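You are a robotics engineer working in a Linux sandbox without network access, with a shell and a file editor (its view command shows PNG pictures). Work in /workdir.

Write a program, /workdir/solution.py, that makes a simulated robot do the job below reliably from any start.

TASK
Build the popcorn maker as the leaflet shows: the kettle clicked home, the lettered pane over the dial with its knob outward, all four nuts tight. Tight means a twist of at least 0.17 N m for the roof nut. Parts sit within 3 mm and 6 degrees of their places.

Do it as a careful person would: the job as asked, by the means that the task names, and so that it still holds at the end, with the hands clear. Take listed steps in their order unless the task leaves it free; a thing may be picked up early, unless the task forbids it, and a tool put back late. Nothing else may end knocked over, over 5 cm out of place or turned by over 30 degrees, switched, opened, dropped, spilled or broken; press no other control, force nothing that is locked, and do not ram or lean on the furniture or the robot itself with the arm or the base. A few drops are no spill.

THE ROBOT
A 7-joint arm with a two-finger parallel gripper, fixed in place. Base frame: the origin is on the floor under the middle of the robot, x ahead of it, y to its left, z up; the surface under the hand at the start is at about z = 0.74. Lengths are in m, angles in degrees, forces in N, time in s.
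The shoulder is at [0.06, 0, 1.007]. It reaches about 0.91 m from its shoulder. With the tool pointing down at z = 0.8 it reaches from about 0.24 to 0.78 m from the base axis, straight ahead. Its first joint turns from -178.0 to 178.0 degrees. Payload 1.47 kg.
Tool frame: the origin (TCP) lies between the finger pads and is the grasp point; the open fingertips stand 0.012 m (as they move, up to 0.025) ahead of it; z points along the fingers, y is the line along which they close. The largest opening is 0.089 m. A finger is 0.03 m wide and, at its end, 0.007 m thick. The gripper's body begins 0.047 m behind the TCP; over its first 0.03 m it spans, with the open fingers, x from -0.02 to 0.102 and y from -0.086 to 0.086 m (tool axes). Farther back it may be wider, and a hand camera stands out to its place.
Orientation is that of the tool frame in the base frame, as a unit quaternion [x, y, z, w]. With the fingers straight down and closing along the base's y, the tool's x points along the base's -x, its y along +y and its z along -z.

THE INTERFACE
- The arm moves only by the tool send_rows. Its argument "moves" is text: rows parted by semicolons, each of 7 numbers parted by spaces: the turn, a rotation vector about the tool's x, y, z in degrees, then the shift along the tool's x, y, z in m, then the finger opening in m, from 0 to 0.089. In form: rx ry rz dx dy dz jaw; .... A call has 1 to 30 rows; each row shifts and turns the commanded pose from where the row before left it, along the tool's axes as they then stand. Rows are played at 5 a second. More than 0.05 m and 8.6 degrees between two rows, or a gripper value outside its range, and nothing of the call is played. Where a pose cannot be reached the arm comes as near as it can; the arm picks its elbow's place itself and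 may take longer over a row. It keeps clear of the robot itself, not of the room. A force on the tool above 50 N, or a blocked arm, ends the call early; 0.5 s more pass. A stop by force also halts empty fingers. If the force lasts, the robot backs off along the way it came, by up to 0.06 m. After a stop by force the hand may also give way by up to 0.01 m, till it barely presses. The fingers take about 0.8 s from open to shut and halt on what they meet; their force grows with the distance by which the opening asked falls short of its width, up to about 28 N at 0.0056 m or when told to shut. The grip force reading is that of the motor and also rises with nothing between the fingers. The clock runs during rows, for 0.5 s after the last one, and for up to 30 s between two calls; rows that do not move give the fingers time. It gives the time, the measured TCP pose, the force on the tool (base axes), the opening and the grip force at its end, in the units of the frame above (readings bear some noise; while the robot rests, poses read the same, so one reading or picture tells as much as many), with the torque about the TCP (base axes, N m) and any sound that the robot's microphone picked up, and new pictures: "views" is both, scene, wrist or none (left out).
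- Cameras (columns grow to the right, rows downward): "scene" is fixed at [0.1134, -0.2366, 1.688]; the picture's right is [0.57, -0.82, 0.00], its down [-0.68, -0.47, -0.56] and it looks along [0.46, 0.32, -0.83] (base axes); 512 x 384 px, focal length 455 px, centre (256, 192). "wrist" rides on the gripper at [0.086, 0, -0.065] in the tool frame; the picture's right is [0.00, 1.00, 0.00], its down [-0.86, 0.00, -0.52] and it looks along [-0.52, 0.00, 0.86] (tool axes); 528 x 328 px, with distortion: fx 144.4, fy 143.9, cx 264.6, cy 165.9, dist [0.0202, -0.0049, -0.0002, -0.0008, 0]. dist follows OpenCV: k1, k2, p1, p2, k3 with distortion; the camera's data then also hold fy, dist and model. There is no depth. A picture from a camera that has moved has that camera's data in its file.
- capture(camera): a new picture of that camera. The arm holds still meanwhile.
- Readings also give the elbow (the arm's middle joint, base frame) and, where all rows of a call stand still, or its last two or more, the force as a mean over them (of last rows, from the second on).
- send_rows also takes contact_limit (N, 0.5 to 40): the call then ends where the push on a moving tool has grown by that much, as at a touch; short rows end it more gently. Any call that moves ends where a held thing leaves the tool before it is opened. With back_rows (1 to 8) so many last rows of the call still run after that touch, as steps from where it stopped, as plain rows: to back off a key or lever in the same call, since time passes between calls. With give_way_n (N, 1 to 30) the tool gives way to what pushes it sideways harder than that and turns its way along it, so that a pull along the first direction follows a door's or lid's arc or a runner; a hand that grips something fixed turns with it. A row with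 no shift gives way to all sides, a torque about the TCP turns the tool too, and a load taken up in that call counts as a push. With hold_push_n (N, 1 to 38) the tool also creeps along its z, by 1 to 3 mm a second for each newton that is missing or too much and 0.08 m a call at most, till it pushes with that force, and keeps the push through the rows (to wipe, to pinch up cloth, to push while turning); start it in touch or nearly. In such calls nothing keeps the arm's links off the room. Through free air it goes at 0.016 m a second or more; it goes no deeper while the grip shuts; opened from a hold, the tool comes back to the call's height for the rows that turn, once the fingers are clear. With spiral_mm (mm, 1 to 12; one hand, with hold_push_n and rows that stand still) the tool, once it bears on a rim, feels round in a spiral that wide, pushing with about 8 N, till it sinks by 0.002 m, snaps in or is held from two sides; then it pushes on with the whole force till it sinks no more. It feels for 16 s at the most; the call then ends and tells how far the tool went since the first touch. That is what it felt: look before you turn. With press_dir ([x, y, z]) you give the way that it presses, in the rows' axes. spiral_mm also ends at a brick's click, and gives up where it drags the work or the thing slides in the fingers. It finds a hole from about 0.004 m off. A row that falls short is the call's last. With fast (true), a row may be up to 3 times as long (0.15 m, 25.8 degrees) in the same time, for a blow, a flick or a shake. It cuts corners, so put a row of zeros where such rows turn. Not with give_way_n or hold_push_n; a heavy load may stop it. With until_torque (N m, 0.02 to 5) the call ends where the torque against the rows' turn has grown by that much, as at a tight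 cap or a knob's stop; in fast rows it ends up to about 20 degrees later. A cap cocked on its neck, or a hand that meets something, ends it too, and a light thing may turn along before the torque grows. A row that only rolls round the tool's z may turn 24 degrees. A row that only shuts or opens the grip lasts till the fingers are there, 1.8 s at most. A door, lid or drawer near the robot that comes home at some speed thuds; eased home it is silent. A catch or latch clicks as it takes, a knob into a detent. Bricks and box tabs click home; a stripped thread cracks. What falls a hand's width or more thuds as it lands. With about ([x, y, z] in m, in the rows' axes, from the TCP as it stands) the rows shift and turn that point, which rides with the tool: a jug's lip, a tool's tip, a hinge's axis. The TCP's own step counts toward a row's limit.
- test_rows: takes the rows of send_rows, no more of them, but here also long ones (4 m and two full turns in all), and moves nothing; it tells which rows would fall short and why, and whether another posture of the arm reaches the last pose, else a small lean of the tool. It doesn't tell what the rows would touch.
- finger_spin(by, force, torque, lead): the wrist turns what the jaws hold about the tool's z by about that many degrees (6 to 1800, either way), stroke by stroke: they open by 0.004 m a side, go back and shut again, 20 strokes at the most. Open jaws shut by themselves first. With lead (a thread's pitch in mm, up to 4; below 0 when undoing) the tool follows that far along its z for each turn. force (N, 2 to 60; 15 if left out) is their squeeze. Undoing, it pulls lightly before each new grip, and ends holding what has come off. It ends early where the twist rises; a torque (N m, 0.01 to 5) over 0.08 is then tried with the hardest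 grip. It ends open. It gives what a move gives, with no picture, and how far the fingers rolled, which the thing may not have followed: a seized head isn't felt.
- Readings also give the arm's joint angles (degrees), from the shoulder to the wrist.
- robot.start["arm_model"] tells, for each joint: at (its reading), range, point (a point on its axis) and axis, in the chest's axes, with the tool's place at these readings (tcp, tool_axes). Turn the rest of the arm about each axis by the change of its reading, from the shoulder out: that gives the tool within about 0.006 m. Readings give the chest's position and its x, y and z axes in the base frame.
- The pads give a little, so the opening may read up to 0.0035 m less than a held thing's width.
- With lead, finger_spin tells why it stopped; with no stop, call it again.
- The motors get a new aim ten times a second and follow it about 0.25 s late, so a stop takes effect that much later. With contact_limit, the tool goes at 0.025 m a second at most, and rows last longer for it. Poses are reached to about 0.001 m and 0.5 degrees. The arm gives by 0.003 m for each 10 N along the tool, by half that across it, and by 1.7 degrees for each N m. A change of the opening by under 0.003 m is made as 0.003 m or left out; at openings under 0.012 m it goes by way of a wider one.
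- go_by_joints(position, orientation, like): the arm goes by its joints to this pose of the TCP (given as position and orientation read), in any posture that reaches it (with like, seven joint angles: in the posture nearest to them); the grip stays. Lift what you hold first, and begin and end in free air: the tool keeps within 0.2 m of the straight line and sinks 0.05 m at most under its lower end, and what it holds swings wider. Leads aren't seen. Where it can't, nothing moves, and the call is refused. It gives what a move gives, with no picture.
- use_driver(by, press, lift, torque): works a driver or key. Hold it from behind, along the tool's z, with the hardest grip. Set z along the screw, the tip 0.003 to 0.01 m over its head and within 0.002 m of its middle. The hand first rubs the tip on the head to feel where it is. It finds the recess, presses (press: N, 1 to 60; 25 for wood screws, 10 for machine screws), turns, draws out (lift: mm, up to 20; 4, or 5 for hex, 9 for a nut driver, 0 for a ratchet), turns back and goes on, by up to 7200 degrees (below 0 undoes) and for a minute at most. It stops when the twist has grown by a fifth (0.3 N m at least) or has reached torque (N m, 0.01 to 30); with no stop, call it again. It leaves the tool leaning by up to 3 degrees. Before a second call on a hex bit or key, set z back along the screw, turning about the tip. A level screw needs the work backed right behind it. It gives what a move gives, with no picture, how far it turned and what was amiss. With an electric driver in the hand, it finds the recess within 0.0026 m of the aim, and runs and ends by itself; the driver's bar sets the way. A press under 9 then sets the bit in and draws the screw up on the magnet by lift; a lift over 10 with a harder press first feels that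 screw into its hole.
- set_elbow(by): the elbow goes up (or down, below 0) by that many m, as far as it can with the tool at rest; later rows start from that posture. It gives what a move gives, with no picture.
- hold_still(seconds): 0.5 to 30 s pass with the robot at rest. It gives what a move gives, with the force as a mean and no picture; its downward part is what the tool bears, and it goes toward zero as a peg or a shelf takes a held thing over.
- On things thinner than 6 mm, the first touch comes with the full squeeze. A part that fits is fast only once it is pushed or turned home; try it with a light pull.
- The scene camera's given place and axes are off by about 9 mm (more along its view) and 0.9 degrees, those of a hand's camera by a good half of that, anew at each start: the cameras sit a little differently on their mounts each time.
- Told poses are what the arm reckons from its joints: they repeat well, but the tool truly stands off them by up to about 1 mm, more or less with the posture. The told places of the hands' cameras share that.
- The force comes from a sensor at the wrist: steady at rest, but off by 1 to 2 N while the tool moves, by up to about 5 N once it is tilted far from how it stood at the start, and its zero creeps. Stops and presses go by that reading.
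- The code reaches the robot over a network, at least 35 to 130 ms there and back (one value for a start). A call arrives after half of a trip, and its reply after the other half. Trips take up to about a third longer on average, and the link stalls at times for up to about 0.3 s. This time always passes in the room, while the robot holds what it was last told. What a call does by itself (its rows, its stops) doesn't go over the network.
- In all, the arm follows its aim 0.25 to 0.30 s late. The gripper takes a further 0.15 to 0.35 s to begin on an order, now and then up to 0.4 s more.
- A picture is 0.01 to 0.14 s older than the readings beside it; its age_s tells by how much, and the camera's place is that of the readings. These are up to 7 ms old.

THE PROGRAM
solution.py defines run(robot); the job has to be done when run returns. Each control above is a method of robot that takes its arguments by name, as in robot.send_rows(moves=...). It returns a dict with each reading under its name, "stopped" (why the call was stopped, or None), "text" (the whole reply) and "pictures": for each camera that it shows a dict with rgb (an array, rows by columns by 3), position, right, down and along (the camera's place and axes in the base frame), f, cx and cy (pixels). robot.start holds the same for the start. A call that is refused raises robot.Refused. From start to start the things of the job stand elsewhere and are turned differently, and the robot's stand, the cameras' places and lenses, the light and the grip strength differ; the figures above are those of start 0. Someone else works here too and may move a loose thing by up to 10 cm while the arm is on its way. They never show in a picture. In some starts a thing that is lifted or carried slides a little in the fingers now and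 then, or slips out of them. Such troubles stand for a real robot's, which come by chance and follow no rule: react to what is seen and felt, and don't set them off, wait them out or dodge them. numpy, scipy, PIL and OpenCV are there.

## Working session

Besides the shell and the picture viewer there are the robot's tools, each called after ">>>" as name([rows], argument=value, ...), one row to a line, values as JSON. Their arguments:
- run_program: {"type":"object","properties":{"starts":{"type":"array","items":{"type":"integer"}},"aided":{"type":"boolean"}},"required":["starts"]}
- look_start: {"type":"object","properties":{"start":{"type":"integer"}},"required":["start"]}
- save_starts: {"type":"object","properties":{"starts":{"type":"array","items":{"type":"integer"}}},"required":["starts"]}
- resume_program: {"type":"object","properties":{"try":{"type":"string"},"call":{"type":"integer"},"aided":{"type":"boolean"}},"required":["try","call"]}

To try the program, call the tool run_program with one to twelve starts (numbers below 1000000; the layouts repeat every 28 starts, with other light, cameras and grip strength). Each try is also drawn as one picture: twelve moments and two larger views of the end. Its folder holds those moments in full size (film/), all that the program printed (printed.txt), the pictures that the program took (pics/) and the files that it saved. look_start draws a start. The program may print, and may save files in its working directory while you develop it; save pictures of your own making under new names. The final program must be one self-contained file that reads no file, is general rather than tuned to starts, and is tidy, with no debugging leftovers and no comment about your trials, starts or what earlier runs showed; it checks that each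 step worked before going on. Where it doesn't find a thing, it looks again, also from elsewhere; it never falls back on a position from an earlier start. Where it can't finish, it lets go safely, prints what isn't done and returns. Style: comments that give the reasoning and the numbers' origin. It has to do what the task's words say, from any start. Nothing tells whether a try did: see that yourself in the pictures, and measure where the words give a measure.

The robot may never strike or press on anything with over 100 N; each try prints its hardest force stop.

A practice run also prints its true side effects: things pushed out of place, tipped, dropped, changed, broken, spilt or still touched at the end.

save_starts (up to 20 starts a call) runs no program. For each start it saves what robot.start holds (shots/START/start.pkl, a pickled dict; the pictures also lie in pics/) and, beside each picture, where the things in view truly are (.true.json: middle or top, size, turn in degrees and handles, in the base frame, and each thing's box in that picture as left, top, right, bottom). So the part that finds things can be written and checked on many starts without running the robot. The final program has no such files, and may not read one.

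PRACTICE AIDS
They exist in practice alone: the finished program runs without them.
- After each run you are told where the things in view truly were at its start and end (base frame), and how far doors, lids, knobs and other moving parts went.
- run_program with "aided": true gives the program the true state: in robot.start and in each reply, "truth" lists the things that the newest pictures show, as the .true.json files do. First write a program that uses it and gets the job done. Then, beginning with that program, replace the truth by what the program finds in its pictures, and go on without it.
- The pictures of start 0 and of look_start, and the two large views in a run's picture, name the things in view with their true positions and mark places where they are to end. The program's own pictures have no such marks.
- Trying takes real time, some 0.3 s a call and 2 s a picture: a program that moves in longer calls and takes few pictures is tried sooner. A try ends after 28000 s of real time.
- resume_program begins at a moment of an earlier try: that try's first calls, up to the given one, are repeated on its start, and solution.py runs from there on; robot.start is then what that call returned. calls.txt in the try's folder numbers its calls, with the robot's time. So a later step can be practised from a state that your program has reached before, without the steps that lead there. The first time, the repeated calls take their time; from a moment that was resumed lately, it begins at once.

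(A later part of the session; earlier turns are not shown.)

```bash
cd /workdir; cat dev/p5_find.py
```

```text
# ---------------------------------------------------------------------------- finding

CELL = 0.002  # about one pixel of a picture from the height of the survey


def smear(image, kernel):
    return cv2.filter2D(image.astype(np.float32), -1, kernel.astype(np.float32),
                        borderType=cv2.BORDER_CONSTANT)


def flat_grid(low, high, step):
    xs, ys = (np.arange(a, b + step / 2, step) for a, b in zip(low[:2], high[:2]))
    return np.stack(np.meshgrid(xs, ys, [0.0], indexing="ij"), -1)[:, :, 0]


def beside(site, points):
    """How far points lie from the maker when it stands at `site`."""
    return np.abs(site.inverse()(points)[..., :2]).max(-1) - BASE.radius


class Survey:
    """Maps of the table from above. Pictures laid on a level agree only on what is at it."""

    def __init__(self, views, low=(0.24, -0.60), high=(0.92, 0.70)):
        self.views, self.field, self.layers = views, flat_grid(low, high, CELL), {}

    def layer(self, name, z):
        z = round(z / 0.004) * 0.004 if name == "edges" else z
        if (name, z) not in self.layers:
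            total, count, points = 0, 0.05, self.field + z * Z
            for view in self.views:
                # Projecting every fourth cell is exact enough, and quicker.
                coarse = view.project(cv2.resize(points, None, fx=0.25, fy=0.25))
                pixels = cv2.resize(coarse, points.shape[1::-1])
                rgb = view.sample(pixels, how=cv2.INTER_LINEAR)
                # A steep look is sharper, and less is hidden from it.
                slant = flat_distance(points, view.camera.p) / (view.camera.p[2] - z)
                weight = (view.shows(pixels) / (1 + slant ** 2)).astype(np.float32)
                total += weight * (grain(rgb) if name == "edges" else colour(rgb, name))
                count += weight
            self.layers[name, z] = total / count
        return self.layers[name, z]

    def share(self, name, z, inner, outer):
        """The share of a colour in a ring round each place."""
        radius = flat_distance(flat_grid((-outer, -outer), (outer, outer), CELL), np.zeros(3))
        kernel = (radius >= inner) & (radius <= outer)
        return smear(self.layer(name, z), kernel / kernel.sum())

    def bar(self, name, z, half):
        """The share of a colour in a rectangle round each place, turned as fits best."""
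        grid = flat_grid((-half[0],) * 2, (half[0],) * 2, CELL)
        kernels = [(np.abs(grid @ turn(yaw * Z))[..., :2] <= half).all(-1)
                   for yaw in range(0, 180, 6)]
        return np.max([smear(self.layer(name, z), each / each.sum()) for each in kernels], 0)

    def match(self, edges):
        """How well edges that run about level match when shifted to each place."""
        score, levels = 0, np.round(edges[:, 2] / 0.004)
        for step in np.unique(levels):
            x, y, _, dx, dy, _, _ = edges[levels == step].T
            cells = np.round(np.array([x, y]) / CELL).astype(int)
            size = np.abs(cells).max()
            kernel = np.zeros((2 * size + 1,) * 2, complex)
            np.add.at(kernel, tuple(cells + size), -(dx + 1j * dy) ** 2 / len(edges))
            seen = self.layer("edges", step * 0.004)
            score += smear(seen.real, kernel.real) + smear(seen.imag, kernel.imag)
        return score

    def best(self, edges, poses):
        return np.max([self.match(placed(edges, pose)) for pose in poses], 0)

    def brass_spots(self, z):
        """For each place, how much a small brass thing stands out there on a level."""
        return (self.share("brass", z + 0.014, 0, 0.008)
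                - self.share("brass", z + 0.014, 0.026, 0.032))

    def score(self, sort):
        """For each place, a score up to 1 that a part of this sort is there."""
        def yaws(z, end, step):
            return [upright(z * Z, yaw) for yaw in range(0, end, step)]

        def round_rim(radius, height, tilt):
            # On the mat, on the table, or tipped over one of the mat's edges.
            poses = [Pose(MAT * Z), Pose(TABLE * Z)]
            poses += [Pose((TABLE + 0.006) * Z, turn(tilt * level(way))) for way in SQUARE]
            rim = ring(radius, height, 64)
            rims = [placed(rim, pose + -(pose.R @ Z * height / 2) * (1, 1, 0)) for pose in poses]
            return (np.max([self.match(edges) for edges in rims], 0)
                    * (1 - self.share("red", MAT + height, 0, 0.03)))

        if sort is BASE:
            return (self.best(base_outline(Z), yaws(MAT + DECK, 90, 5))
                    * self.share("pale", MAT + DECK, 0.03, 0.07))
        if sort is ROOF:
            return (self.best(roof_outline(Z), yaws(MAT - 0.002, 90, 5))
                    * self.share("red", MAT + 0.004, 0.058, 0.078))
        if sort is CATCHER:
            return self.best(catcher_outline(Z), yaws(MAT, 90, 9) + yaws(TABLE, 90, 9))
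        if sort is KETTLE:
            return round_rim(0.0265, 0.048, 16)
        if sort is LID:
            return round_rim(0.029, 0.010, 11)
        if sort is POST:  # brass at the top and below it, but not above
            top, below, above = (self.share("brass", MAT + z, 0, 0.008) for z in (0.12, 0.09, 0.17))
            lying = self.bar("brass", MAT + 0.008, (0.064, 0.011))
            lying *= lying == ndimage.maximum_filter(lying, 25)  # only its middle
            return np.maximum(np.minimum(top, 1.3 * below) - 0.3 * above, lying)
        if sort in SMALL:
            return self.brass_spots(TABLE)
        return self.best(rack_outline(Z), yaws(MAT, 180, 6))

    def candidates(self, sort, count, taken=(), roof=None):
        """The likeliest places for a part, away from one another and from parts `taken`."""
        score, places = self.score(sort), []
        if roof:  # a nut may have fallen onto its flat brim, which is 0.04 m wide
            inward = -beside(roof, self.field)
            score = np.where(inward > 0, self.brass_spots(roof.p[2]) * (inward < 0.04), score)
        for part in taken:
            low, high = part.sort.body.min(0)[:2], part.sort.body.max(0)[:2]
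            local = part.pose.inverse()(self.field + part.middle()[2] * Z)[..., :2]
            score[((local > low) & (local < high)).all(-1)
                  & (flat_distance(self.field, part.middle()) < 1.5 * part.sort.radius)] = -1
        for _ in range(count):
            cell = np.unravel_index(np.argmax(score), score.shape)
            places.append(self.field[cell])
            log('   cand', sort.name, self.field[cell][:2], round(float(score[cell]), 2))  #dev
            score[flat_distance(self.field, self.field[cell]) < np.clip(sort.radius, 0.022, 0.04)] = -1
        return places


class Floor:
    """What things rest on: the table, the mat on it, and in the end the maker's roof."""

    HALF = np.array([0.140, 0.430])  # half the mat's size
    roof = None                      # the pose of the roof's upper face, once it is on

    def __init__(self, survey):
        mat = cv2.morphologyEx((survey.layer("mat", MAT) > 0.6).astype(np.uint8), cv2.MORPH_OPEN,
                               np.ones((7, 7)))
        _, labels, stats, _ = cv2.connectedComponentsWithStats(cv2.dilate(mat, np.ones((15, 15))))
        cells = survey.field[(labels == 1 + np.argmax(stats[1:, cv2.CC_STAT_AREA])) & (mat > 0)]
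        # The mat lies square to the table, and the table about square to the robot.
        middle = np.percentile(cells, (0.3, 99.7), axis=0).mean(0) + MAT * Z
        edges = rectangle(*self.HALF, 0, 30, 30)
        self.pose, _ = fit_pose(survey.views, lambda eye: edges, Pose(middle),
                                (0.01, 0.02, 0, 0, 0, 1), reaches=(8, 6, 4, 3, 2))

    def beyond(self, points):
        """How far points lie outside the mat; below 0 on it."""
        return (np.abs(self.pose.inverse()(points)[..., :2]) - self.HALF).max(-1)

    def leeway(self, points):
        """The shift that keeps points in from the table's ends, where a wall may stand."""
        ys = self.pose.inverse()(points)[:, 1]
        limit = self.HALF[1] + 0.18  # the table is 0.2 m longer than the mat at each end
        return (min(0, limit - ys.max()) + max(0, -limit - ys.min())) * Y

    def outward(self, point):
        """The heading in which the mat's nearest edge faces."""
        local = self.pose.inverse()(point)[:2]
        axis = np.argmax(np.abs(local) - self.HALF)
        return heading_of(self.pose.R[:, axis] * local[axis])

    def height(self, points, margin=0.0):
        return np.where(self.beyond(points) < margin, MAT, TABLE)

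    def rest(self, sort, place, axes):
        """A part turned to these axes, its middle over `place`, lowered until it touches."""
        pose = Pose(place - axes @ sort.middle, axes)
        points = pose(sort.body)
        under = self.roof.p[2] if self.roof and beside(self.roof, place) < 0 else self.height(points)
        return pose + (under - points[:, 2]).max() * Z

    def astride(self, sort, place):
        """Whether a part there may tip: its middle is not well over the mat, yet its foot is."""
        return -0.004 < self.beyond(place) < sort.radius + 0.004


def stances(sort, place, floor):
    """The ways in which a part may be turned where it rests."""
    period, step = sort.symmetry
    standing = [turn(yaw * Z) for yaw in range(0, period, step)]
    ways = list(standing)
    for tilt in sort.tumbles:
        yaws = range(0, 180, 4) if sort is POST else ROUND if tilt < 180 else [0]
        ways += [turn(yaw * Z) @ turn(tilt * X) for yaw in yaws]
    if floor.astride(sort, place) and sort.radius < 0.04:
        hinge = level(floor.outward(place) + 90)
        ways += [turn(tilt * hinge) @ axes for tilt in (8, 13, 18) for axes in standing]
    return ways


def resemblance(views, sort, pose):
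    """From 0 to 1. Glints hide the shape of small or lying brass, so its colour counts too."""
    edges = likeness(views, sort.outline, pose)[0]
    if sort is NUT and pose.tilt > 150:  # only the collar tells it from an upright one
        edges = min(edges, 0.15 + likeness(views, lambda eye: ring(0.009, 0, 24), pose)[0])
    if sort in SMALL or sort is POST and pose.tilt > 60:
        return (edges + overlap(views, sort.pieces, pose, "brass")) / 2
    return edges


def by_score(result):
    """Sorts tuples that begin with a score, best first."""
    return -result[0]


def recognise(views, sorts, place, floor, span=0.008):
    """The part, within `span` of a place, that best matches the pictures, and how well."""
    shifts = flat_grid((-span, -span), (span, span), 0.002).reshape(-1, 3)
    guesses, results = {}, []
    for sort in sorts:
        for axes in stances(sort, place, floor):
            scores = likeness(views, sort.outline, floor.rest(sort, place, axes), shifts)
            pose = floor.rest(sort, place + shifts[scores.argmax()], axes)
            guesses.setdefault((sort, round(pose.tilt)), []).append(
                (resemblance(views, sort, pose), sort, pose))
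    # Refine the best few, but no more than two of a kind, so that each stance gets its chance.
    guesses = [guess for kind in guesses.values() for guess in sorted(kind, key=by_score)[:2]]
    for _, sort, pose in sorted(guesses, key=by_score)[:6]:
        steady = abs(wrap(pose.tilt, 90)) < 1
        sigma = (0.002, 0.002, 0, 0, 0, 5) if steady else (0.002, 0.002, 0.002, 4, 4, 5)
        pose, _ = fit_pose(views, sort.outline, pose, sigma, about=Pose(pose(sort.middle)))
        # A free tilt always fits a little better, so it has to earn its place.
        results.append((resemblance(views, sort, pose) - (0 if steady else 0.02), Part(sort, pose)))
    log('   rec', [(p.sort.name[:3], round(float(s), 2), round(p.pose.tilt), round(p.pose.yaw)) for s, p in results])  #dev
    return min(results, key=by_score)


def colour_at(views, points, name):
    """The share of a colour at some points, over the pictures that show them."""
    total, count = 0, 1e-6
    for view in views:
        pixels = view.project(points)
        total += (colour(view.sample(pixels), name) * view.shows(pixels)).sum()
        count += view.shows(pixels).sum()
    return total / count


def facing(views, pose, point, least):
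    """The pictures taken from in front of a face whose normal is the x axis of `pose`."""
    return [view for view in views if unit(view.camera.p - pose(point)) @ pose.R[:, 0] > least]


def toward_dial(views, base):
    """The base's pose with its x axis toward the dial, which has a pale label on the red."""
    label = line((0.082, -0.05, -0.028), (0.082, 0.03, -0.028), 12)[:, :3]
    plain = []
    for quarter in QUARTERS:
        face = base @ quarter
        plain.append(max([colour_at([view], face(label), "red")
                          for view in facing(views, face, label[6], 0.2)
                          if view.shows(view.project(face(label))).mean() > 0.8], default=0.6))
    log('  dial', np.round(plain, 2))  #dev
    # A face that no picture shows counts as the dial's if the other three are plain.
    order = np.argsort(plain)
    if plain[order[1]] - plain[order[0]] < 0.2:
        raise Failed("the dial was not found")
    return base @ QUARTERS[order[0]]


def pane_in(views, rack):
    """The pane that stands in a rack, or None."""
    results = []
    for sort in PANES:
        # The slot lets a pane lean by some degrees, and slide a little.
        shifts = np.outer(np.arange(-0.004, 0.005, 0.002), rack.R[:, 0])
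        poses = [rack @ Pose(R=turn(lean * X)) for lean in np.arange(-6, 7)]
        scores = np.array([likeness(views, sort.outline, pose, shifts) for pose in poses])
        lean, shift = np.unravel_index(scores.argmax(), scores.shape)
        pose = poses[lean] + shifts[shift]
        pose, _ = fit_pose(views, sort.outline, pose, (0.002, 0.0005, 0, 1, 0, 1), about=pose)
        front = [view for side in QUARTERS[1::2]
                 for view in facing(views, pose @ side, 0.109 * Z, 0.25)]
        band = pose(line((-0.04, 0, 0.110), (0.04, 0, 0.110), 12)[:, :3])
        red = colour_at(front, band, "red")
        # A side pane has a red band. The lettered one has a red knob, along its y axis.
        knob = [colour_at(views, pose([(0, y, 0.055)]), "red") for y in (0.010, -0.010)]
        marked = red if sort is PANE else (1 - red) * min(1, 2 * max(knob))
        results.append((likeness(views, sort.outline, pose)[0] * marked,
                        Part(sort, pose @ QUARTERS[2 * np.argmax(knob)])))
    score, pane = min(results, key=by_score)
    log('   pane', pane.pose, [round(float(r[0]), 2) for r in results], np.round(knob, 2))  #dev
    return pane if score > 0.3 else None


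def leaflet_points(survey, floor):
    """Points on the leaflet, which stands behind the mat, 0.26 m high and leaning back."""
    xs, ys = survey.field[:, 0, 0], survey.field[0, :, 1]
    behind = xs > floor.pose.p[0] + floor.HALF[0] + 0.008
    paper = survey.layer("pale", TABLE)[behind] > 0.5
    feet = np.where(paper[:40].mean(0) > 0.35, xs[behind][paper.argmax(0)], np.nan)
    if np.isnan(feet).all():
        return np.zeros((0, 3))
    foot = np.nanmedian(feet)
    ys = ys[ndimage.uniform_filter1d((np.abs(feet - foot) < 0.015) * 1.0, 21) > 0.5]
    if len(ys) == 0:
        return np.zeros((0, 3))
    log('  leaflet', foot, ys.min(), ys.max())  #dev
    return np.array([(foot + 0.5 * z, y, TABLE + z) for z in spread(0, 0.26, 0.01)
                     for y in spread(ys.min() - 0.01, ys.max() + 0.01, 0.01)])
```

```bash
cd /workdir; cat dev/p6_hand.py
```

```text
# ---------------------------------------------------------------------------- handling

def clearance(tool, gap, points):
    """The distance from the hand to the nearest of some points."""
    local = tool.inverse()(points)
    local = local[(np.abs(local - (0.02, 0, -0.12)) < (0.11, 0.12, 0.18)).all(1)]
    if len(local) == 0:
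        return 0.03
    boxes = hand_boxes(gap)
    outside = np.maximum(boxes[:, None, 0] - local, local - boxes[:, None, 1]).clip(0)
    return np.sqrt((outside ** 2).sum(2).min())


@functools.lru_cache
def hand_points(gap):
    return np.vstack([corners(box) for box in hand_boxes(gap)])


def outskirts(tool):
    """Points as far out to the sides as the open hand and the wrist's joints reach."""
    return np.vstack([tool(hand_points(OPEN)), tool(-0.247 * Z) + np.outer((-0.09, 0.09), Y)])


def within_reach(tool):
    """The pose, drawn in toward the robot or pushed out from it as far as the arm needs."""
    outward = level(heading_of(tool.p - SHOULDER))
    while wrist_state(tool)[0] < 0.012 and np.hypot(*tool.p[:2]) > 0.4:
        tool = tool + -0.004 * outward
    return tool


def viewpoint(camera, heading, lean):
    axes = hand_axes(heading, lean)
    return within_reach(Pose(camera - axes @ CAMERA.p, axes))


def rise(tool):
    """The way out from a grip: as near to straight up as the fingers' faces allow."""
    return unit(Z - tool.R[2, 1] * tool.R[:, 1])


class Hand:
    """Moves among the parts, picks them up, carries them and sets them down."""

    def __init__(self, robot):
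        self.arm = Arm(robot)
        self.mount = np.zeros(6)  # the camera's shift and turn from where it is said to be
        self.floor = None
        self.fixtures = np.zeros((0, 3))  # points on the mat's pegs and on the leaflet
        self.parts = []
        self.lost = True          # whether a survey is due
        self.misses = []          # tool poses at which a grip went wrong
        self.held = None          # the part in the fingers,
        self.hold = None          # its pose in the tool frame,
        self.grip = None          # the way it was taken,
        self.sighted = None       # and where the camera sees it, which is off by a little

    def snap(self):
        _DEV['call'] += 1; _DEV['pic'] += 1  #dev
        reply = self.arm.robot.capture(camera="wrist")
        view = View(reply["pictures"]["wrist"], self.arm.tool.p, self.arm.gap, self.mount)
        #<dev
        view.number = _DEV['pic']; view.truth = reply.get('truth')
        with open('pics.txt', 'a') as f: f.write(_json.dumps({'n': _DEV['pic'], 'tcp': self.arm.tool.p.tolist(), 'gap': self.arm.gap, 'mount': self.mount.tolist(), 'held': self.held and self.held.sort.name, 'hold': self.held and [self.hold.p.tolist(), self.hold.R.tolist()], 'truth': view.truth, 'tag': _DEV.get('tag')}) + '\n')
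        #>dev
        return view

    def obstacles(self, but=None):
        parts = [part for part in self.parts if part not in (but, self.held)]
        return np.vstack([self.fixtures] + [part.points() for part in parts]
                         + [part.pose(part.sort.fringe) for part in parts if part.built])

    def above_all(self, tool):
        """The pose raised until the hand and its load clear everything that stands."""
        bottom = tool(hand_points(self.arm.jaw))[:, 2].min()
        if self.held:
            sort = self.held.sort
            bottom = min(bottom, (tool @ self.hold)(sort.body)[:, 2].min() - sort.slide + 0.01)
        roofed = any(part.sort is ROOF and part.built for part in self.parts)
        skyline = MAT + DECK + ROD_TOP + (0.030 if roofed else 0)
        return tool + max(0, skyline + 0.015 - bottom) * Z

    def kept_in(self, tool):
        return tool + self.floor.leeway(outskirts(tool)) if self.floor else tool

    def climb(self, tool):
        heights = spread(tool.p[2], self.above_all(tool).p[2], 0.04)
        return [within_reach(tool.at_height(z)) for z in heights[1:]]

    def travel(self, target, rest=0):
        """Goes up, across and down to a pose."""
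        up, down = [self.arm.aim] + self.climb(self.arm.aim), self.climb(target)[::-1] + [target]
        # A turn of the hand can swing its load lower than it hangs at either end.
        across = [within_reach(self.kept_in(self.above_all(tool)))
                  for tool in between(up[-1], down[0], 0.045)]
        self.arm.go(*up[1:], *across[:-1], *down, rest=rest)

    def withdraw(self):
        """Rises over everything."""
        self.arm.go(self.arm.aim, *self.climb(self.arm.aim))
        # The elbow drifts aside over many moves, and would take the wrist to its stops.
        if abs(self.arm.reply["joint angles"][2]) > 45:
            log('  elbow', self.arm.reply['joint angles'])  #dev
            self.start_afresh()

    def start_afresh(self):
        """Unwinds the arm. Going by joints may sink the tool by 0.05 m, so it rises first."""
        safe = self.above_all(self.arm.aim + -0.05 * Z) + 0.05 * Z
        if safe.p[2] > self.arm.aim.p[2] + 0.001:
            self.arm.play(between(self.arm.aim, self.above_all(self.arm.aim), 0.04))
            self.arm.play(between(self.arm.aim, within_reach(safe), 0.04))
        self.arm.untwist(Pose((0.46, 0.2, max(1.04, safe.p[2])), hand_axes(0, 10)))

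    def look(self, camera, heading=0.0, lean=0.0):
        """A picture with the camera at a place, or as much higher as it takes to be clear."""
        tool, obstacles = self.kept_in(viewpoint(camera, heading, lean)), self.obstacles()
        while clearance(tool, OPEN, obstacles) < 0.015 and tool.p[2] < 1.1:
            tool = within_reach(tool + 0.01 * Z)
        self.travel(tool, rest=1)
        return self.snap()

    def look_at(self, points, camera):
        """A picture from a place, with the hand turned so that it shows the points well."""
        def cost(choice):
            tool = self.kept_in(viewpoint(camera, *choice))
            lens = tool @ CAMERA
            x, y, z = lens.inverse()(points).T
            # The part of the picture that is sharp and lies above the fingers.
            inside = (np.abs(x) < 1.3 * z) & (-0.9 * z < y) & (y < 0.12 * z)
            return (10 * (not reachable(tool)) - 5 * inside.mean() + choice[1] / 60
                    + 30 * flat_distance(lens.p, camera) + np.abs(x / z).mean() / 2
                    + abs(wrap(choice[0] - self.arm.aim.yaw)) / 360)

        azimuth = heading_of(camera - SHOULDER)
        choices = itertools.product(azimuth + np.arange(-120, 121, 30), (0, 15, 30))
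        return self.look(camera, *min(choices, key=cost))

    def drawback(self, tool, gap, points, stroke):
        """A cost for working at a tool pose and up to `stroke` above it; infinite if we cannot."""
        top = tool + stroke * Z
        if tool.tilt < 120 or not (reachable(tool) and reachable(top)):
            return np.inf
        if self.floor.leeway(outskirts(tool)).any():
            return np.inf
        hand = tool(hand_points(gap))
        room = clearance(tool, gap, points)
        if room < 0.001 or (hand[:, 2] - self.floor.height(hand, 0.002)).min() < 0.0004:
            return np.inf
        spare, bend, roll = wrist_state(top)
        return ((max(0, 0.012 - room) / 0.005) ** 2 + (max(0, 0.04 - spare) / 0.02) ** 2
                + (roll / 110) ** 4 + max(0, 30 - bend) / 15 + (180 - tool.tilt) / 24)

    def plan(self, part, goals, grips, stroke):
        """The best grip and goal: reachable and clear both where the part is and where it goes."""
        others, known = self.obstacles(but=part), {}
        best, choice = np.inf, None
        for grip in grips:
            tool = part.pose @ grip.tool
            first = self.drawback(tool, min(OPEN, grip.width + 0.016), others, 0.05)
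            # Pads that close on a slope would push the part away along the table.
            first += (tool.R[2, 1] / 0.15) ** 2 if abs(tool.R[2, 1]) < 0.35 else np.inf
            first += 4 * sum(np.linalg.norm(miss.p - tool.p) < 0.015
                             and np.linalg.norm(rotvec(miss.R @ tool.R.T)) < 40
                             for miss in self.misses)
            for goal in goals if first < best else []:
                there = goal @ grip.tool
                key = np.round(np.append(there.p * 1000, there.R * 100)).astype(int).tobytes()
                if key not in known:
                    known[key] = self.drawback(there, grip.width + 0.004, others, stroke + 0.02)
                if first + known[key] < best:
                    best, choice = first + known[key], (grip, goal)
        log('plan', part.sort.name, part.pose, round(best, 2), choice and (part.pose @ choice[0].tool, choice[1] @ choice[0].tool))  #dev
        return choice

    def close_on(self, part, grip):
        """From just above a grip, goes down and shuts the fingers."""
        arm, tool = self.arm, part.pose @ grip.tool
        arm.go(tool + 0.04 * rise(tool))
        if not arm.push(tool, step=0.005, contact_limit=4):
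            raise Failed(f"the fingers met something on their way to the {part.sort.name}")
        arm.settle(tool, 0.0005, tries=3)
        arm.grip(0)
        # The pads give, so the opening reads a little under the width.
        least = max(0.001, grip.width - 0.004 if grip.exact else grip.width / 2)
        if not least < arm.gap < grip.width + 0.002:
            raise Failed(f"the fingers missed the {part.sort.name}")
        hold = arm.tool.inverse() @ part.pose
        # The fingers have drawn the part to the middle between them, and square to their faces.
        closing = hold.R @ grip.tool.R[:, 1]
        if grip.exact and (part.sort.yaws is ROUND or part.sort is ROOF):
            closing = unit(Y - hold.R[1, 2] * hold.R[:, 2])
        axes = turn(np.degrees(np.cross(closing, Y))) @ hold.R
        self.hold = Pose(hold(grip.spot) * (1, 0, 1) - axes @ grip.spot, axes)
        self.held, self.grip, arm.loaded = part, grip, True
        _DEV['tag'] = 'gripped ' + part.sort.name  #dev
        self.sighted = None
        if grip.exact and part.sort not in PANES:  # the camera sees a pane only edge on
            self.sighted, _ = self.fit_held(self.snap(), self.hold)

    def approach(self, part, grip):
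        """Goes to just above a grip, and looks whether the part is still there."""
        self.arm.jaw = min(OPEN, grip.width + 0.016)
        tool = part.pose @ grip.tool
        self.travel(tool + 0.045 * rise(tool), rest=1)
        if part.sort not in PANES:  # from there a pane shows only its edge
            _DEV['tag'] = 'pregrasp ' + part.sort.name  #dev
            view = self.snap()
            pose, _ = fit_pose([view], part.sort.outline, part.pose, (0.001, 0.001, 0, 0, 0, 1))
            seen = resemblance([view], part.sort, pose)
            log('  pregrasp', part.sort.name, round(seen, 2), np.round((pose.p - part.pose.p) * 1e3, 1)); dbg('pre', view, placed(part.sort.outline(pose.inverse()(view.camera.p)), pose))  #dev
            if seen < 0.25:
                self.lost = True
                raise Failed(f"the {part.sort.name} is no longer where it was")
            part.pose = pose

    def pick(self, part, grip):
        self.misses.append(part.pose @ grip.tool)
        self.approach(part, grip)
        self.close_on(part, grip)
        self.misses.pop()
        self.arm.go(self.arm.aim + 0.03 * Z, step=0.007)

    def fit_held(self, view, hold):
        """The held part's pose in the tool frame; it can only slide or swing between the pads."""
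        sort, pads = self.held.sort, view.tool @ Pose(self.grip.pads)
        pose, _ = fit_pose([view], sort.outline, view.tool @ hold,
                           (0.001, 0.0003, 0.002, 0.3, 2, 0.5), about=pads)
        return view.tool.inverse() @ pose, resemblance([view], sort, pose)

    def watch_held(self):
        """Takes a picture, and follows the held part if it has slid in the fingers."""
        view, sort = self.snap(), self.held.sort
        #<dev
        tr = ''
        if view.truth:
            c = (view.tool @ self.hold)(sort.middle); t = min(view.truth, key=lambda t: np.linalg.norm(c - t['centre']))
            tr = f"TRUE {np.round((t['centre'] - c) * 1e3, 1)} tilt {t['tilt']} vs {(view.tool @ self.hold).tilt:.0f}"
        if sort in PANES: log('  held', sort.name, tr)
        #>dev
        if self.sighted is None:
            return view
        pads = Pose(self.grip.pads)
        drops = np.outer(np.arange(-0.004, 0.021, 0.001), -Z)
        guesses = []
        for swing in range(-20, 21, 2):
            pose = view.tool @ moved(self.sighted, np.array([0, 0, 0, 0, swing, 0]), pads)
            scores = likeness([view], sort.outline, pose, drops)
            guesses.append((scores.max(), view.tool.inverse() @ (pose + drops[scores.argmax()])))
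        seen, score = self.fit_held(view, max(guesses, key=lambda guess: guess[0])[1])
        still = resemblance([view], sort, view.tool @ self.sighted)
        change = seen @ self.sighted.inverse()
        slid = score > still + 0.12
        #<dev
        log('  held', sort.name, 'like', round(still, 2), round(score, 2), 'SLID' if slid else '', 'd', np.round(view.tool.R @ ((change @ self.hold)(sort.middle) - self.hold(sort.middle)) * 1e3, 1), round(rotvec(change.R)[1], 1), tr)
        dbg('held', view, placed(sort.outline((view.tool @ seen).inverse()(view.camera.p)), view.tool @ seen))
        #>dev
        if slid:
            self.hold, self.sighted = change @ self.hold, seen
        for piece in sort.pieces:
            view.hide((view.tool @ self.hold)(piece))
        return view

    def above(self, goal):
        """How far the held part still stands above its goal."""
        return (self.arm.tool @ self.hold).p[2] - goal.p[2]

    def feel(self, force, spiral=None):
        """Presses straight down, if need be feeling round for a hole."""
        options = {"spiral_mm": spiral} if spiral else {}
        self.arm.play([self.arm.aim] * 3, hold_push_n=force,
                      press_dir=(-self.arm.aim.R[2]).tolist(), **options)
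        if not self.arm.stopped:
            # The robot's aim now lies deeper than the tool, by what the arm gives.
            self.arm.aim = self.arm.aim + -force / 1500 * Z

    def release(self):
        arm = self.arm
        self.held.pose = arm.tool @ self.hold
        self.held, arm.loaded = None, False
        arm.grip(self.grip.width + 0.006)
        arm.go(arm.aim + 0.03 * rise(arm.aim), step=0.01)

    def set_down(self, goal):
        """Carries the held part to a goal, and lowers it there until it touches."""
        self.travel(goal @ self.hold.inverse() + 0.025 * Z, rest=1)
        self.watch_held()
        self.arm.go(goal @ self.hold.inverse() + 0.015 * Z)
        self.arm.push(self.arm.aim + -0.025 * Z, step=0.003, contact_limit=3)

    def touch(self, point, aside):
        """Shuts the fingers and feels how far something stands above a point; None if nothing.

        The hand stands `aside`, in its own axes.
        """
        arm = self.arm
        axes = hand_axes(arm.aim.yaw)
        tool = Pose(point + axes @ aside + tip_length(0) * Z, axes)
        arm.go(arm.aim + max(0, tool.p[2] + 0.02 - arm.aim.p[2]) * Z)
        arm.grip(0)
        arm.go(tool.at_height(arm.aim.p[2]), rest=1)
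        if arm.push(tool + -0.005 * Z, step=0.003, contact_limit=2):
            return None
        log('  touch', round((arm.tool.p[2] - tool.p[2]) * 1e3, 1))  #dev
        return arm.tool.p[2] - tool.p[2]
```

```bash
cd /workdir; cat dev/p7_look.py
```

```text
# ---------------------------------------------------------------------------- looking

KIT = {ROOF: 1, CATCHER: 1, POST: 4, RACK: 4, KETTLE: 1, LID: 1, NUT: 4, STIRRER: 1, PANE: 3,
       HATCH: 1}


def nearest_views(views, place, count=4):
    point = place + MAT * Z
    shown = [view for view in views if view.shows(view.project([point]))[0]]
    return sorted(shown or views, key=lambda view: flat_distance(view.camera.p, point))[:count]


class Bench(Hand):
    """Knows where everything is, and looks again when it is not."""

    def __init__(self, robot):
        super().__init__(robot)
        self.base = None
        self.surveys = 0
        self.drawn = 0.0  # how far the base has been slid

    def overview(self):
        """Eight pictures that cover the table; each time from somewhat different places."""
        self.arm.jaw, offset = OPEN, 0.06 * ((self.surveys + 1) % 3 - 1)
        self.surveys += 1
        _DEV['tag'] = 'survey'  #dev
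        across = np.array([0.44, 0.20, -0.04, -0.28]) + offset
        return ([self.look(np.array([0.50, y, 1.09]), 0, 8) for y in across]
                + [self.look(np.array([0.69, y, 1.09]), 0, 25) for y in across[::-1]])

    def calibrate(self, views):
        """Fits the base and the camera's mount together to pictures with the hand turned."""
        base, mount = self.base.pose, self.mount
        _DEV['tag'] = 'calibrate'  #dev
        azimuth = heading_of(base.p - SHOULDER)
        close = [self.look(base.p + out * level(azimuth + way) + 0.24 * Z, azimuth + way, lean)
                 for way, lean, out in ((100, 0, 0.11), (50, 28, 0), (0, 0, 0.08), (-50, 28, 0),
                                        (-100, 0, 0.11))]
        # First only the deck's rim, which cannot be mistaken; then its sockets too.
        for edges, reaches in ((base_outline(Z)[:64], (12, 10, 8, 6, 4)),
                               (base_outline(Z), (2, 1.5, 1.2))):
            def model(x, fresh):
                seen = placed(edges, moved(base, x[:6], Pose(base.p)))
                return [(view.mount_at(mount + x[6:]), seen) for view in close]

            x, quality = fit_edges(model, (0.01, 0.01, 0.004, 0, 0, 3, 0.01, 0.01, 0.01, 1, 1, 1),
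                                   reaches)
            base, mount = moved(base, x[:6], Pose(base.p)), mount + x[6:]
        log('cal', base, mount, quality)  #dev
        if quality < 0.6:
            raise Failed("the pictures of the base do not agree")
        self.base.pose, self.mount = base, mount
        for view in views + close:
            view.mount_at(mount).mask_hand()
        return close

    def move_base(self, pose):
        change = pose @ self.base.pose.inverse()
        for part in self.parts:
            if part.built:
                part.pose = change @ part.pose

    def find_base(self, views):
        survey = Survey(views)
        floor = self.floor or Floor(survey)
        place = survey.candidates(BASE, 1)[0]
        score, base = recognise(nearest_views(views, place), [BASE], place, floor)
        if score < 0.15:  # before its calibration the camera may be off by some pixels
            raise Failed("the base was not found")
        return base.pose

    def front_view(self, base):
        """A picture of the base's near face, which the others show only at a glancing angle."""
        toward_robot = level(heading_of(SHOULDER - base.p))
        face = base.p + 0.08 * toward_robot - 0.025 * Z
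        return self.look_at(face[None], face + 0.12 * toward_robot + 0.22 * Z)

    def regain_base(self, views):
        """Looks closely for the base where it stood, and failing that all over the table."""
        stood = self.base.pose
        with contextlib.suppress(Failed):
            return self.measure_base(self.close_looks(self.base))
        try:
            pose = self.find_base(views)
            self.move_base(toward_dial(views + [self.front_view(pose)], pose))
            self.measure_base(self.close_looks(self.base))
        except Failed:
            self.move_base(stood)
            raise

    def survey(self):
        """Looks over the table and finds all that is not built in yet."""
        self.start_afresh()
        views = self.overview()
        if self.floor is None:
            self.base = Part(BASE, self.find_base(views))
            self.base.built, self.parts = True, [self.base]
            views += self.calibrate(views)
            views.append(self.front_view(self.base.pose))
            self.base.pose = toward_dial(views, self.base.pose)
            self.floor = Floor(Survey(views))
            self.fixtures = np.vstack([self.floor.pose(PEGS),
                                       leaflet_points(self.maps(views), self.floor)])
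        elif self.base_likeness(nearest_views(views, self.base.pose.p * (1, 1, 0))) < 0.4:
            self.regain_base(views)
        self.find_parts(views)
        self.arm.correct_heights(MAT + DECK - self.base.pose.p[2])
        self.move_base(self.base.pose.at_height(MAT + DECK))
        self.lost = False

    def maps(self, views):
        """Maps that end 0.1 m beside the mat: farther out are other people's things."""
        reach = np.array([0.0, self.floor.HALF[1] + 0.1])
        middle = self.floor.pose.p[:2]
        return Survey(views, middle - reach - (0.38, 0), middle + reach + (0.28, 0))

    def wanted(self, *sorts):
        """How many parts of these sorts are not built in yet."""
        return (sum(KIT[sort] for sort in sorts)
                - sum(part.built and part.sort in sorts for part in self.parts))

    def find_parts(self, views):
        self.parts, survey = [part for part in self.parts if part.built], self.maps(views)
        roof = self.floor.roof = None if self.wanted(ROOF) else self.base.pose + 0.1255 * Z
        under_roof = [part for part in self.parts if roof and part.sort is not NUT]
        for sort in (ROOF, CATCHER, POST, RACK, KETTLE, LID, NUT):
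            sorts = [sort]
            if sort is NUT:
                # Other brass would confuse the search for the small parts.
                sorts = [small for small in SMALL if self.wanted(small)]
                for view, part in itertools.product(views, self.parts):
                    if part.sort is POST:
                        view.hide(part.pose(corners([(-0.012, -0.012, 0), (0.012, 0.012, 0.126)])))
                survey = self.maps(views)
            count, spare = self.wanted(*sorts), 6 if sort is POST else 3
            taken = [part for part in self.parts if part not in under_roof]
            places = survey.candidates(sort, count + spare, taken, roof) if count else []
            found = [recognise(nearest_views(views, place), sorts, place, self.floor)
                     for place in places]
            for score, part in sorted(found, key=by_score):
                apart = [flat_distance(part.middle(), other.middle()) > 0.015 for other in taken]
                if count and score > 0.3 and all(apart):
                    log('found', part.sort.name, part.pose, round(score, 2))  #dev
                    part.certainty = score
                    self.parts.append(part)
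                    taken.append(part)
                    count -= 1
        for rack in [part for part in self.parts if part.sort is RACK and self.wanted(*PANES)]:
            pane = pane_in(nearest_views(views, rack.pose.p * (1, 1, 0), 6), rack.pose)
            # A clear pane is easily missed from afar, so only a close look may empty a rack.
            pane = pane or Part(PANE, rack.pose)
            pane.rack = rack
            self.parts.append(pane)

    def close_looks(self, part):
        """Pictures of a part from three sides."""
        self.arm.jaw = OPEN
        self.withdraw()
        points = part.points()
        scale = 0.8 if part.sort in SMALL else 1.0
        over = part.middle() * (1, 1, 0) + (points[:, 2].max() + 0.135 * scale) * Z
        azimuth = heading_of(over - SHOULDER)
        offsets = [0.07 * scale * level(azimuth + way) for way in (60, -60, 180)]
        if part.sort in PANES:  # only its band shows well, and only from in front or behind
            points = points[points[:, 2] > points[:, 2].max() - 0.03]
            back = azimuth + wrap(part.pose.yaw + 90 - azimuth, 180)
            offsets = [0.08 * level(back + way) for way in (0, -160, 160)]
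        _DEV['tag'] = 'close ' + part.sort.name  #dev
        return [self.look_at(points, over + offset) for offset in offsets]

    def inspect(self, part):
        """Measures a loose part from near by. False if it is not where it was seen."""
        views = self.close_looks(part)
        if part.sort in PANES:
            part.rack.pose = recognise(views, [RACK], part.rack.pose.p, self.floor)[1].pose
            seen = pane_in(views, part.rack.pose)
        else:
            sorts = list(filter(self.wanted, SMALL)) if part.sort in SMALL else [part.sort]
            score, seen = recognise(views, sorts, part.middle(), self.floor)
            log('inspect', seen.sort.name, seen.pose, round(score, 2), np.round((seen.middle() - part.middle()) * 1e3, 1))  #dev
            seen = seen if score > 0.4 else None
        if seen:
            part.sort, part.pose, part.certainty = seen.sort, seen.pose, 1.0
        for v in views: dbg(part.sort.name, v, placed(part.sort.outline(part.pose.inverse()(v.camera.p)), part.pose))  #dev
        return seen is not None

    def seek(self, sort, passed=()):
        """A loose part of a sort, other than those `passed` over, freshly measured."""
        kin = next((family for family in (SMALL, PANES) if sort in family), [sort])
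        for attempt in range(2):
            if attempt:
                self.survey()
            loose = [part for part in self.parts
                     if part.sort in kin and not part.built and part not in passed]
            # The farthest first, while it has the most seats to choose from; then look-alikes.
            loose.sort(key=lambda part: -np.hypot(*part.pose.p[:2]) if part.sort is sort
                       else part.certainty)
            for part in loose:
                if not self.inspect(part):
                    self.parts.remove(part)
                    if PANE not in kin:
                        break  # it has been moved, and may now be in the way
                elif part.sort is sort:
                    return part
        raise Failed(f"no {sort.name} was found")

    def base_edges(self):
        """The base's outline; once the roof is on, that hides the deck and takes its place."""
        if not self.wanted(ROOF):
            return lambda eye: placed(roof_outline(eye), Pose(POST_TOP * Z))
        return base_outline

    def base_likeness(self, views):
        return likeness(views, self.base_edges(), self.base.pose)[0]

    def measure_base(self, views, sigma=0.003):
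        pose, quality = fit_pose(views, self.base_edges(), self.base.pose,
                                 (sigma, sigma, 0, 0, 0, 600 * sigma))
        log('  base', pose, 'q', round(quality, 2), np.round((pose.p - self.base.pose.p) * 1e3, 1), round(wrap(pose.yaw - self.base.pose.yaw), 2))  #dev
        if quality < 0.25:
            self.lost = True
            raise Failed("the base is no longer where it was")
        self.move_base(pose)
```

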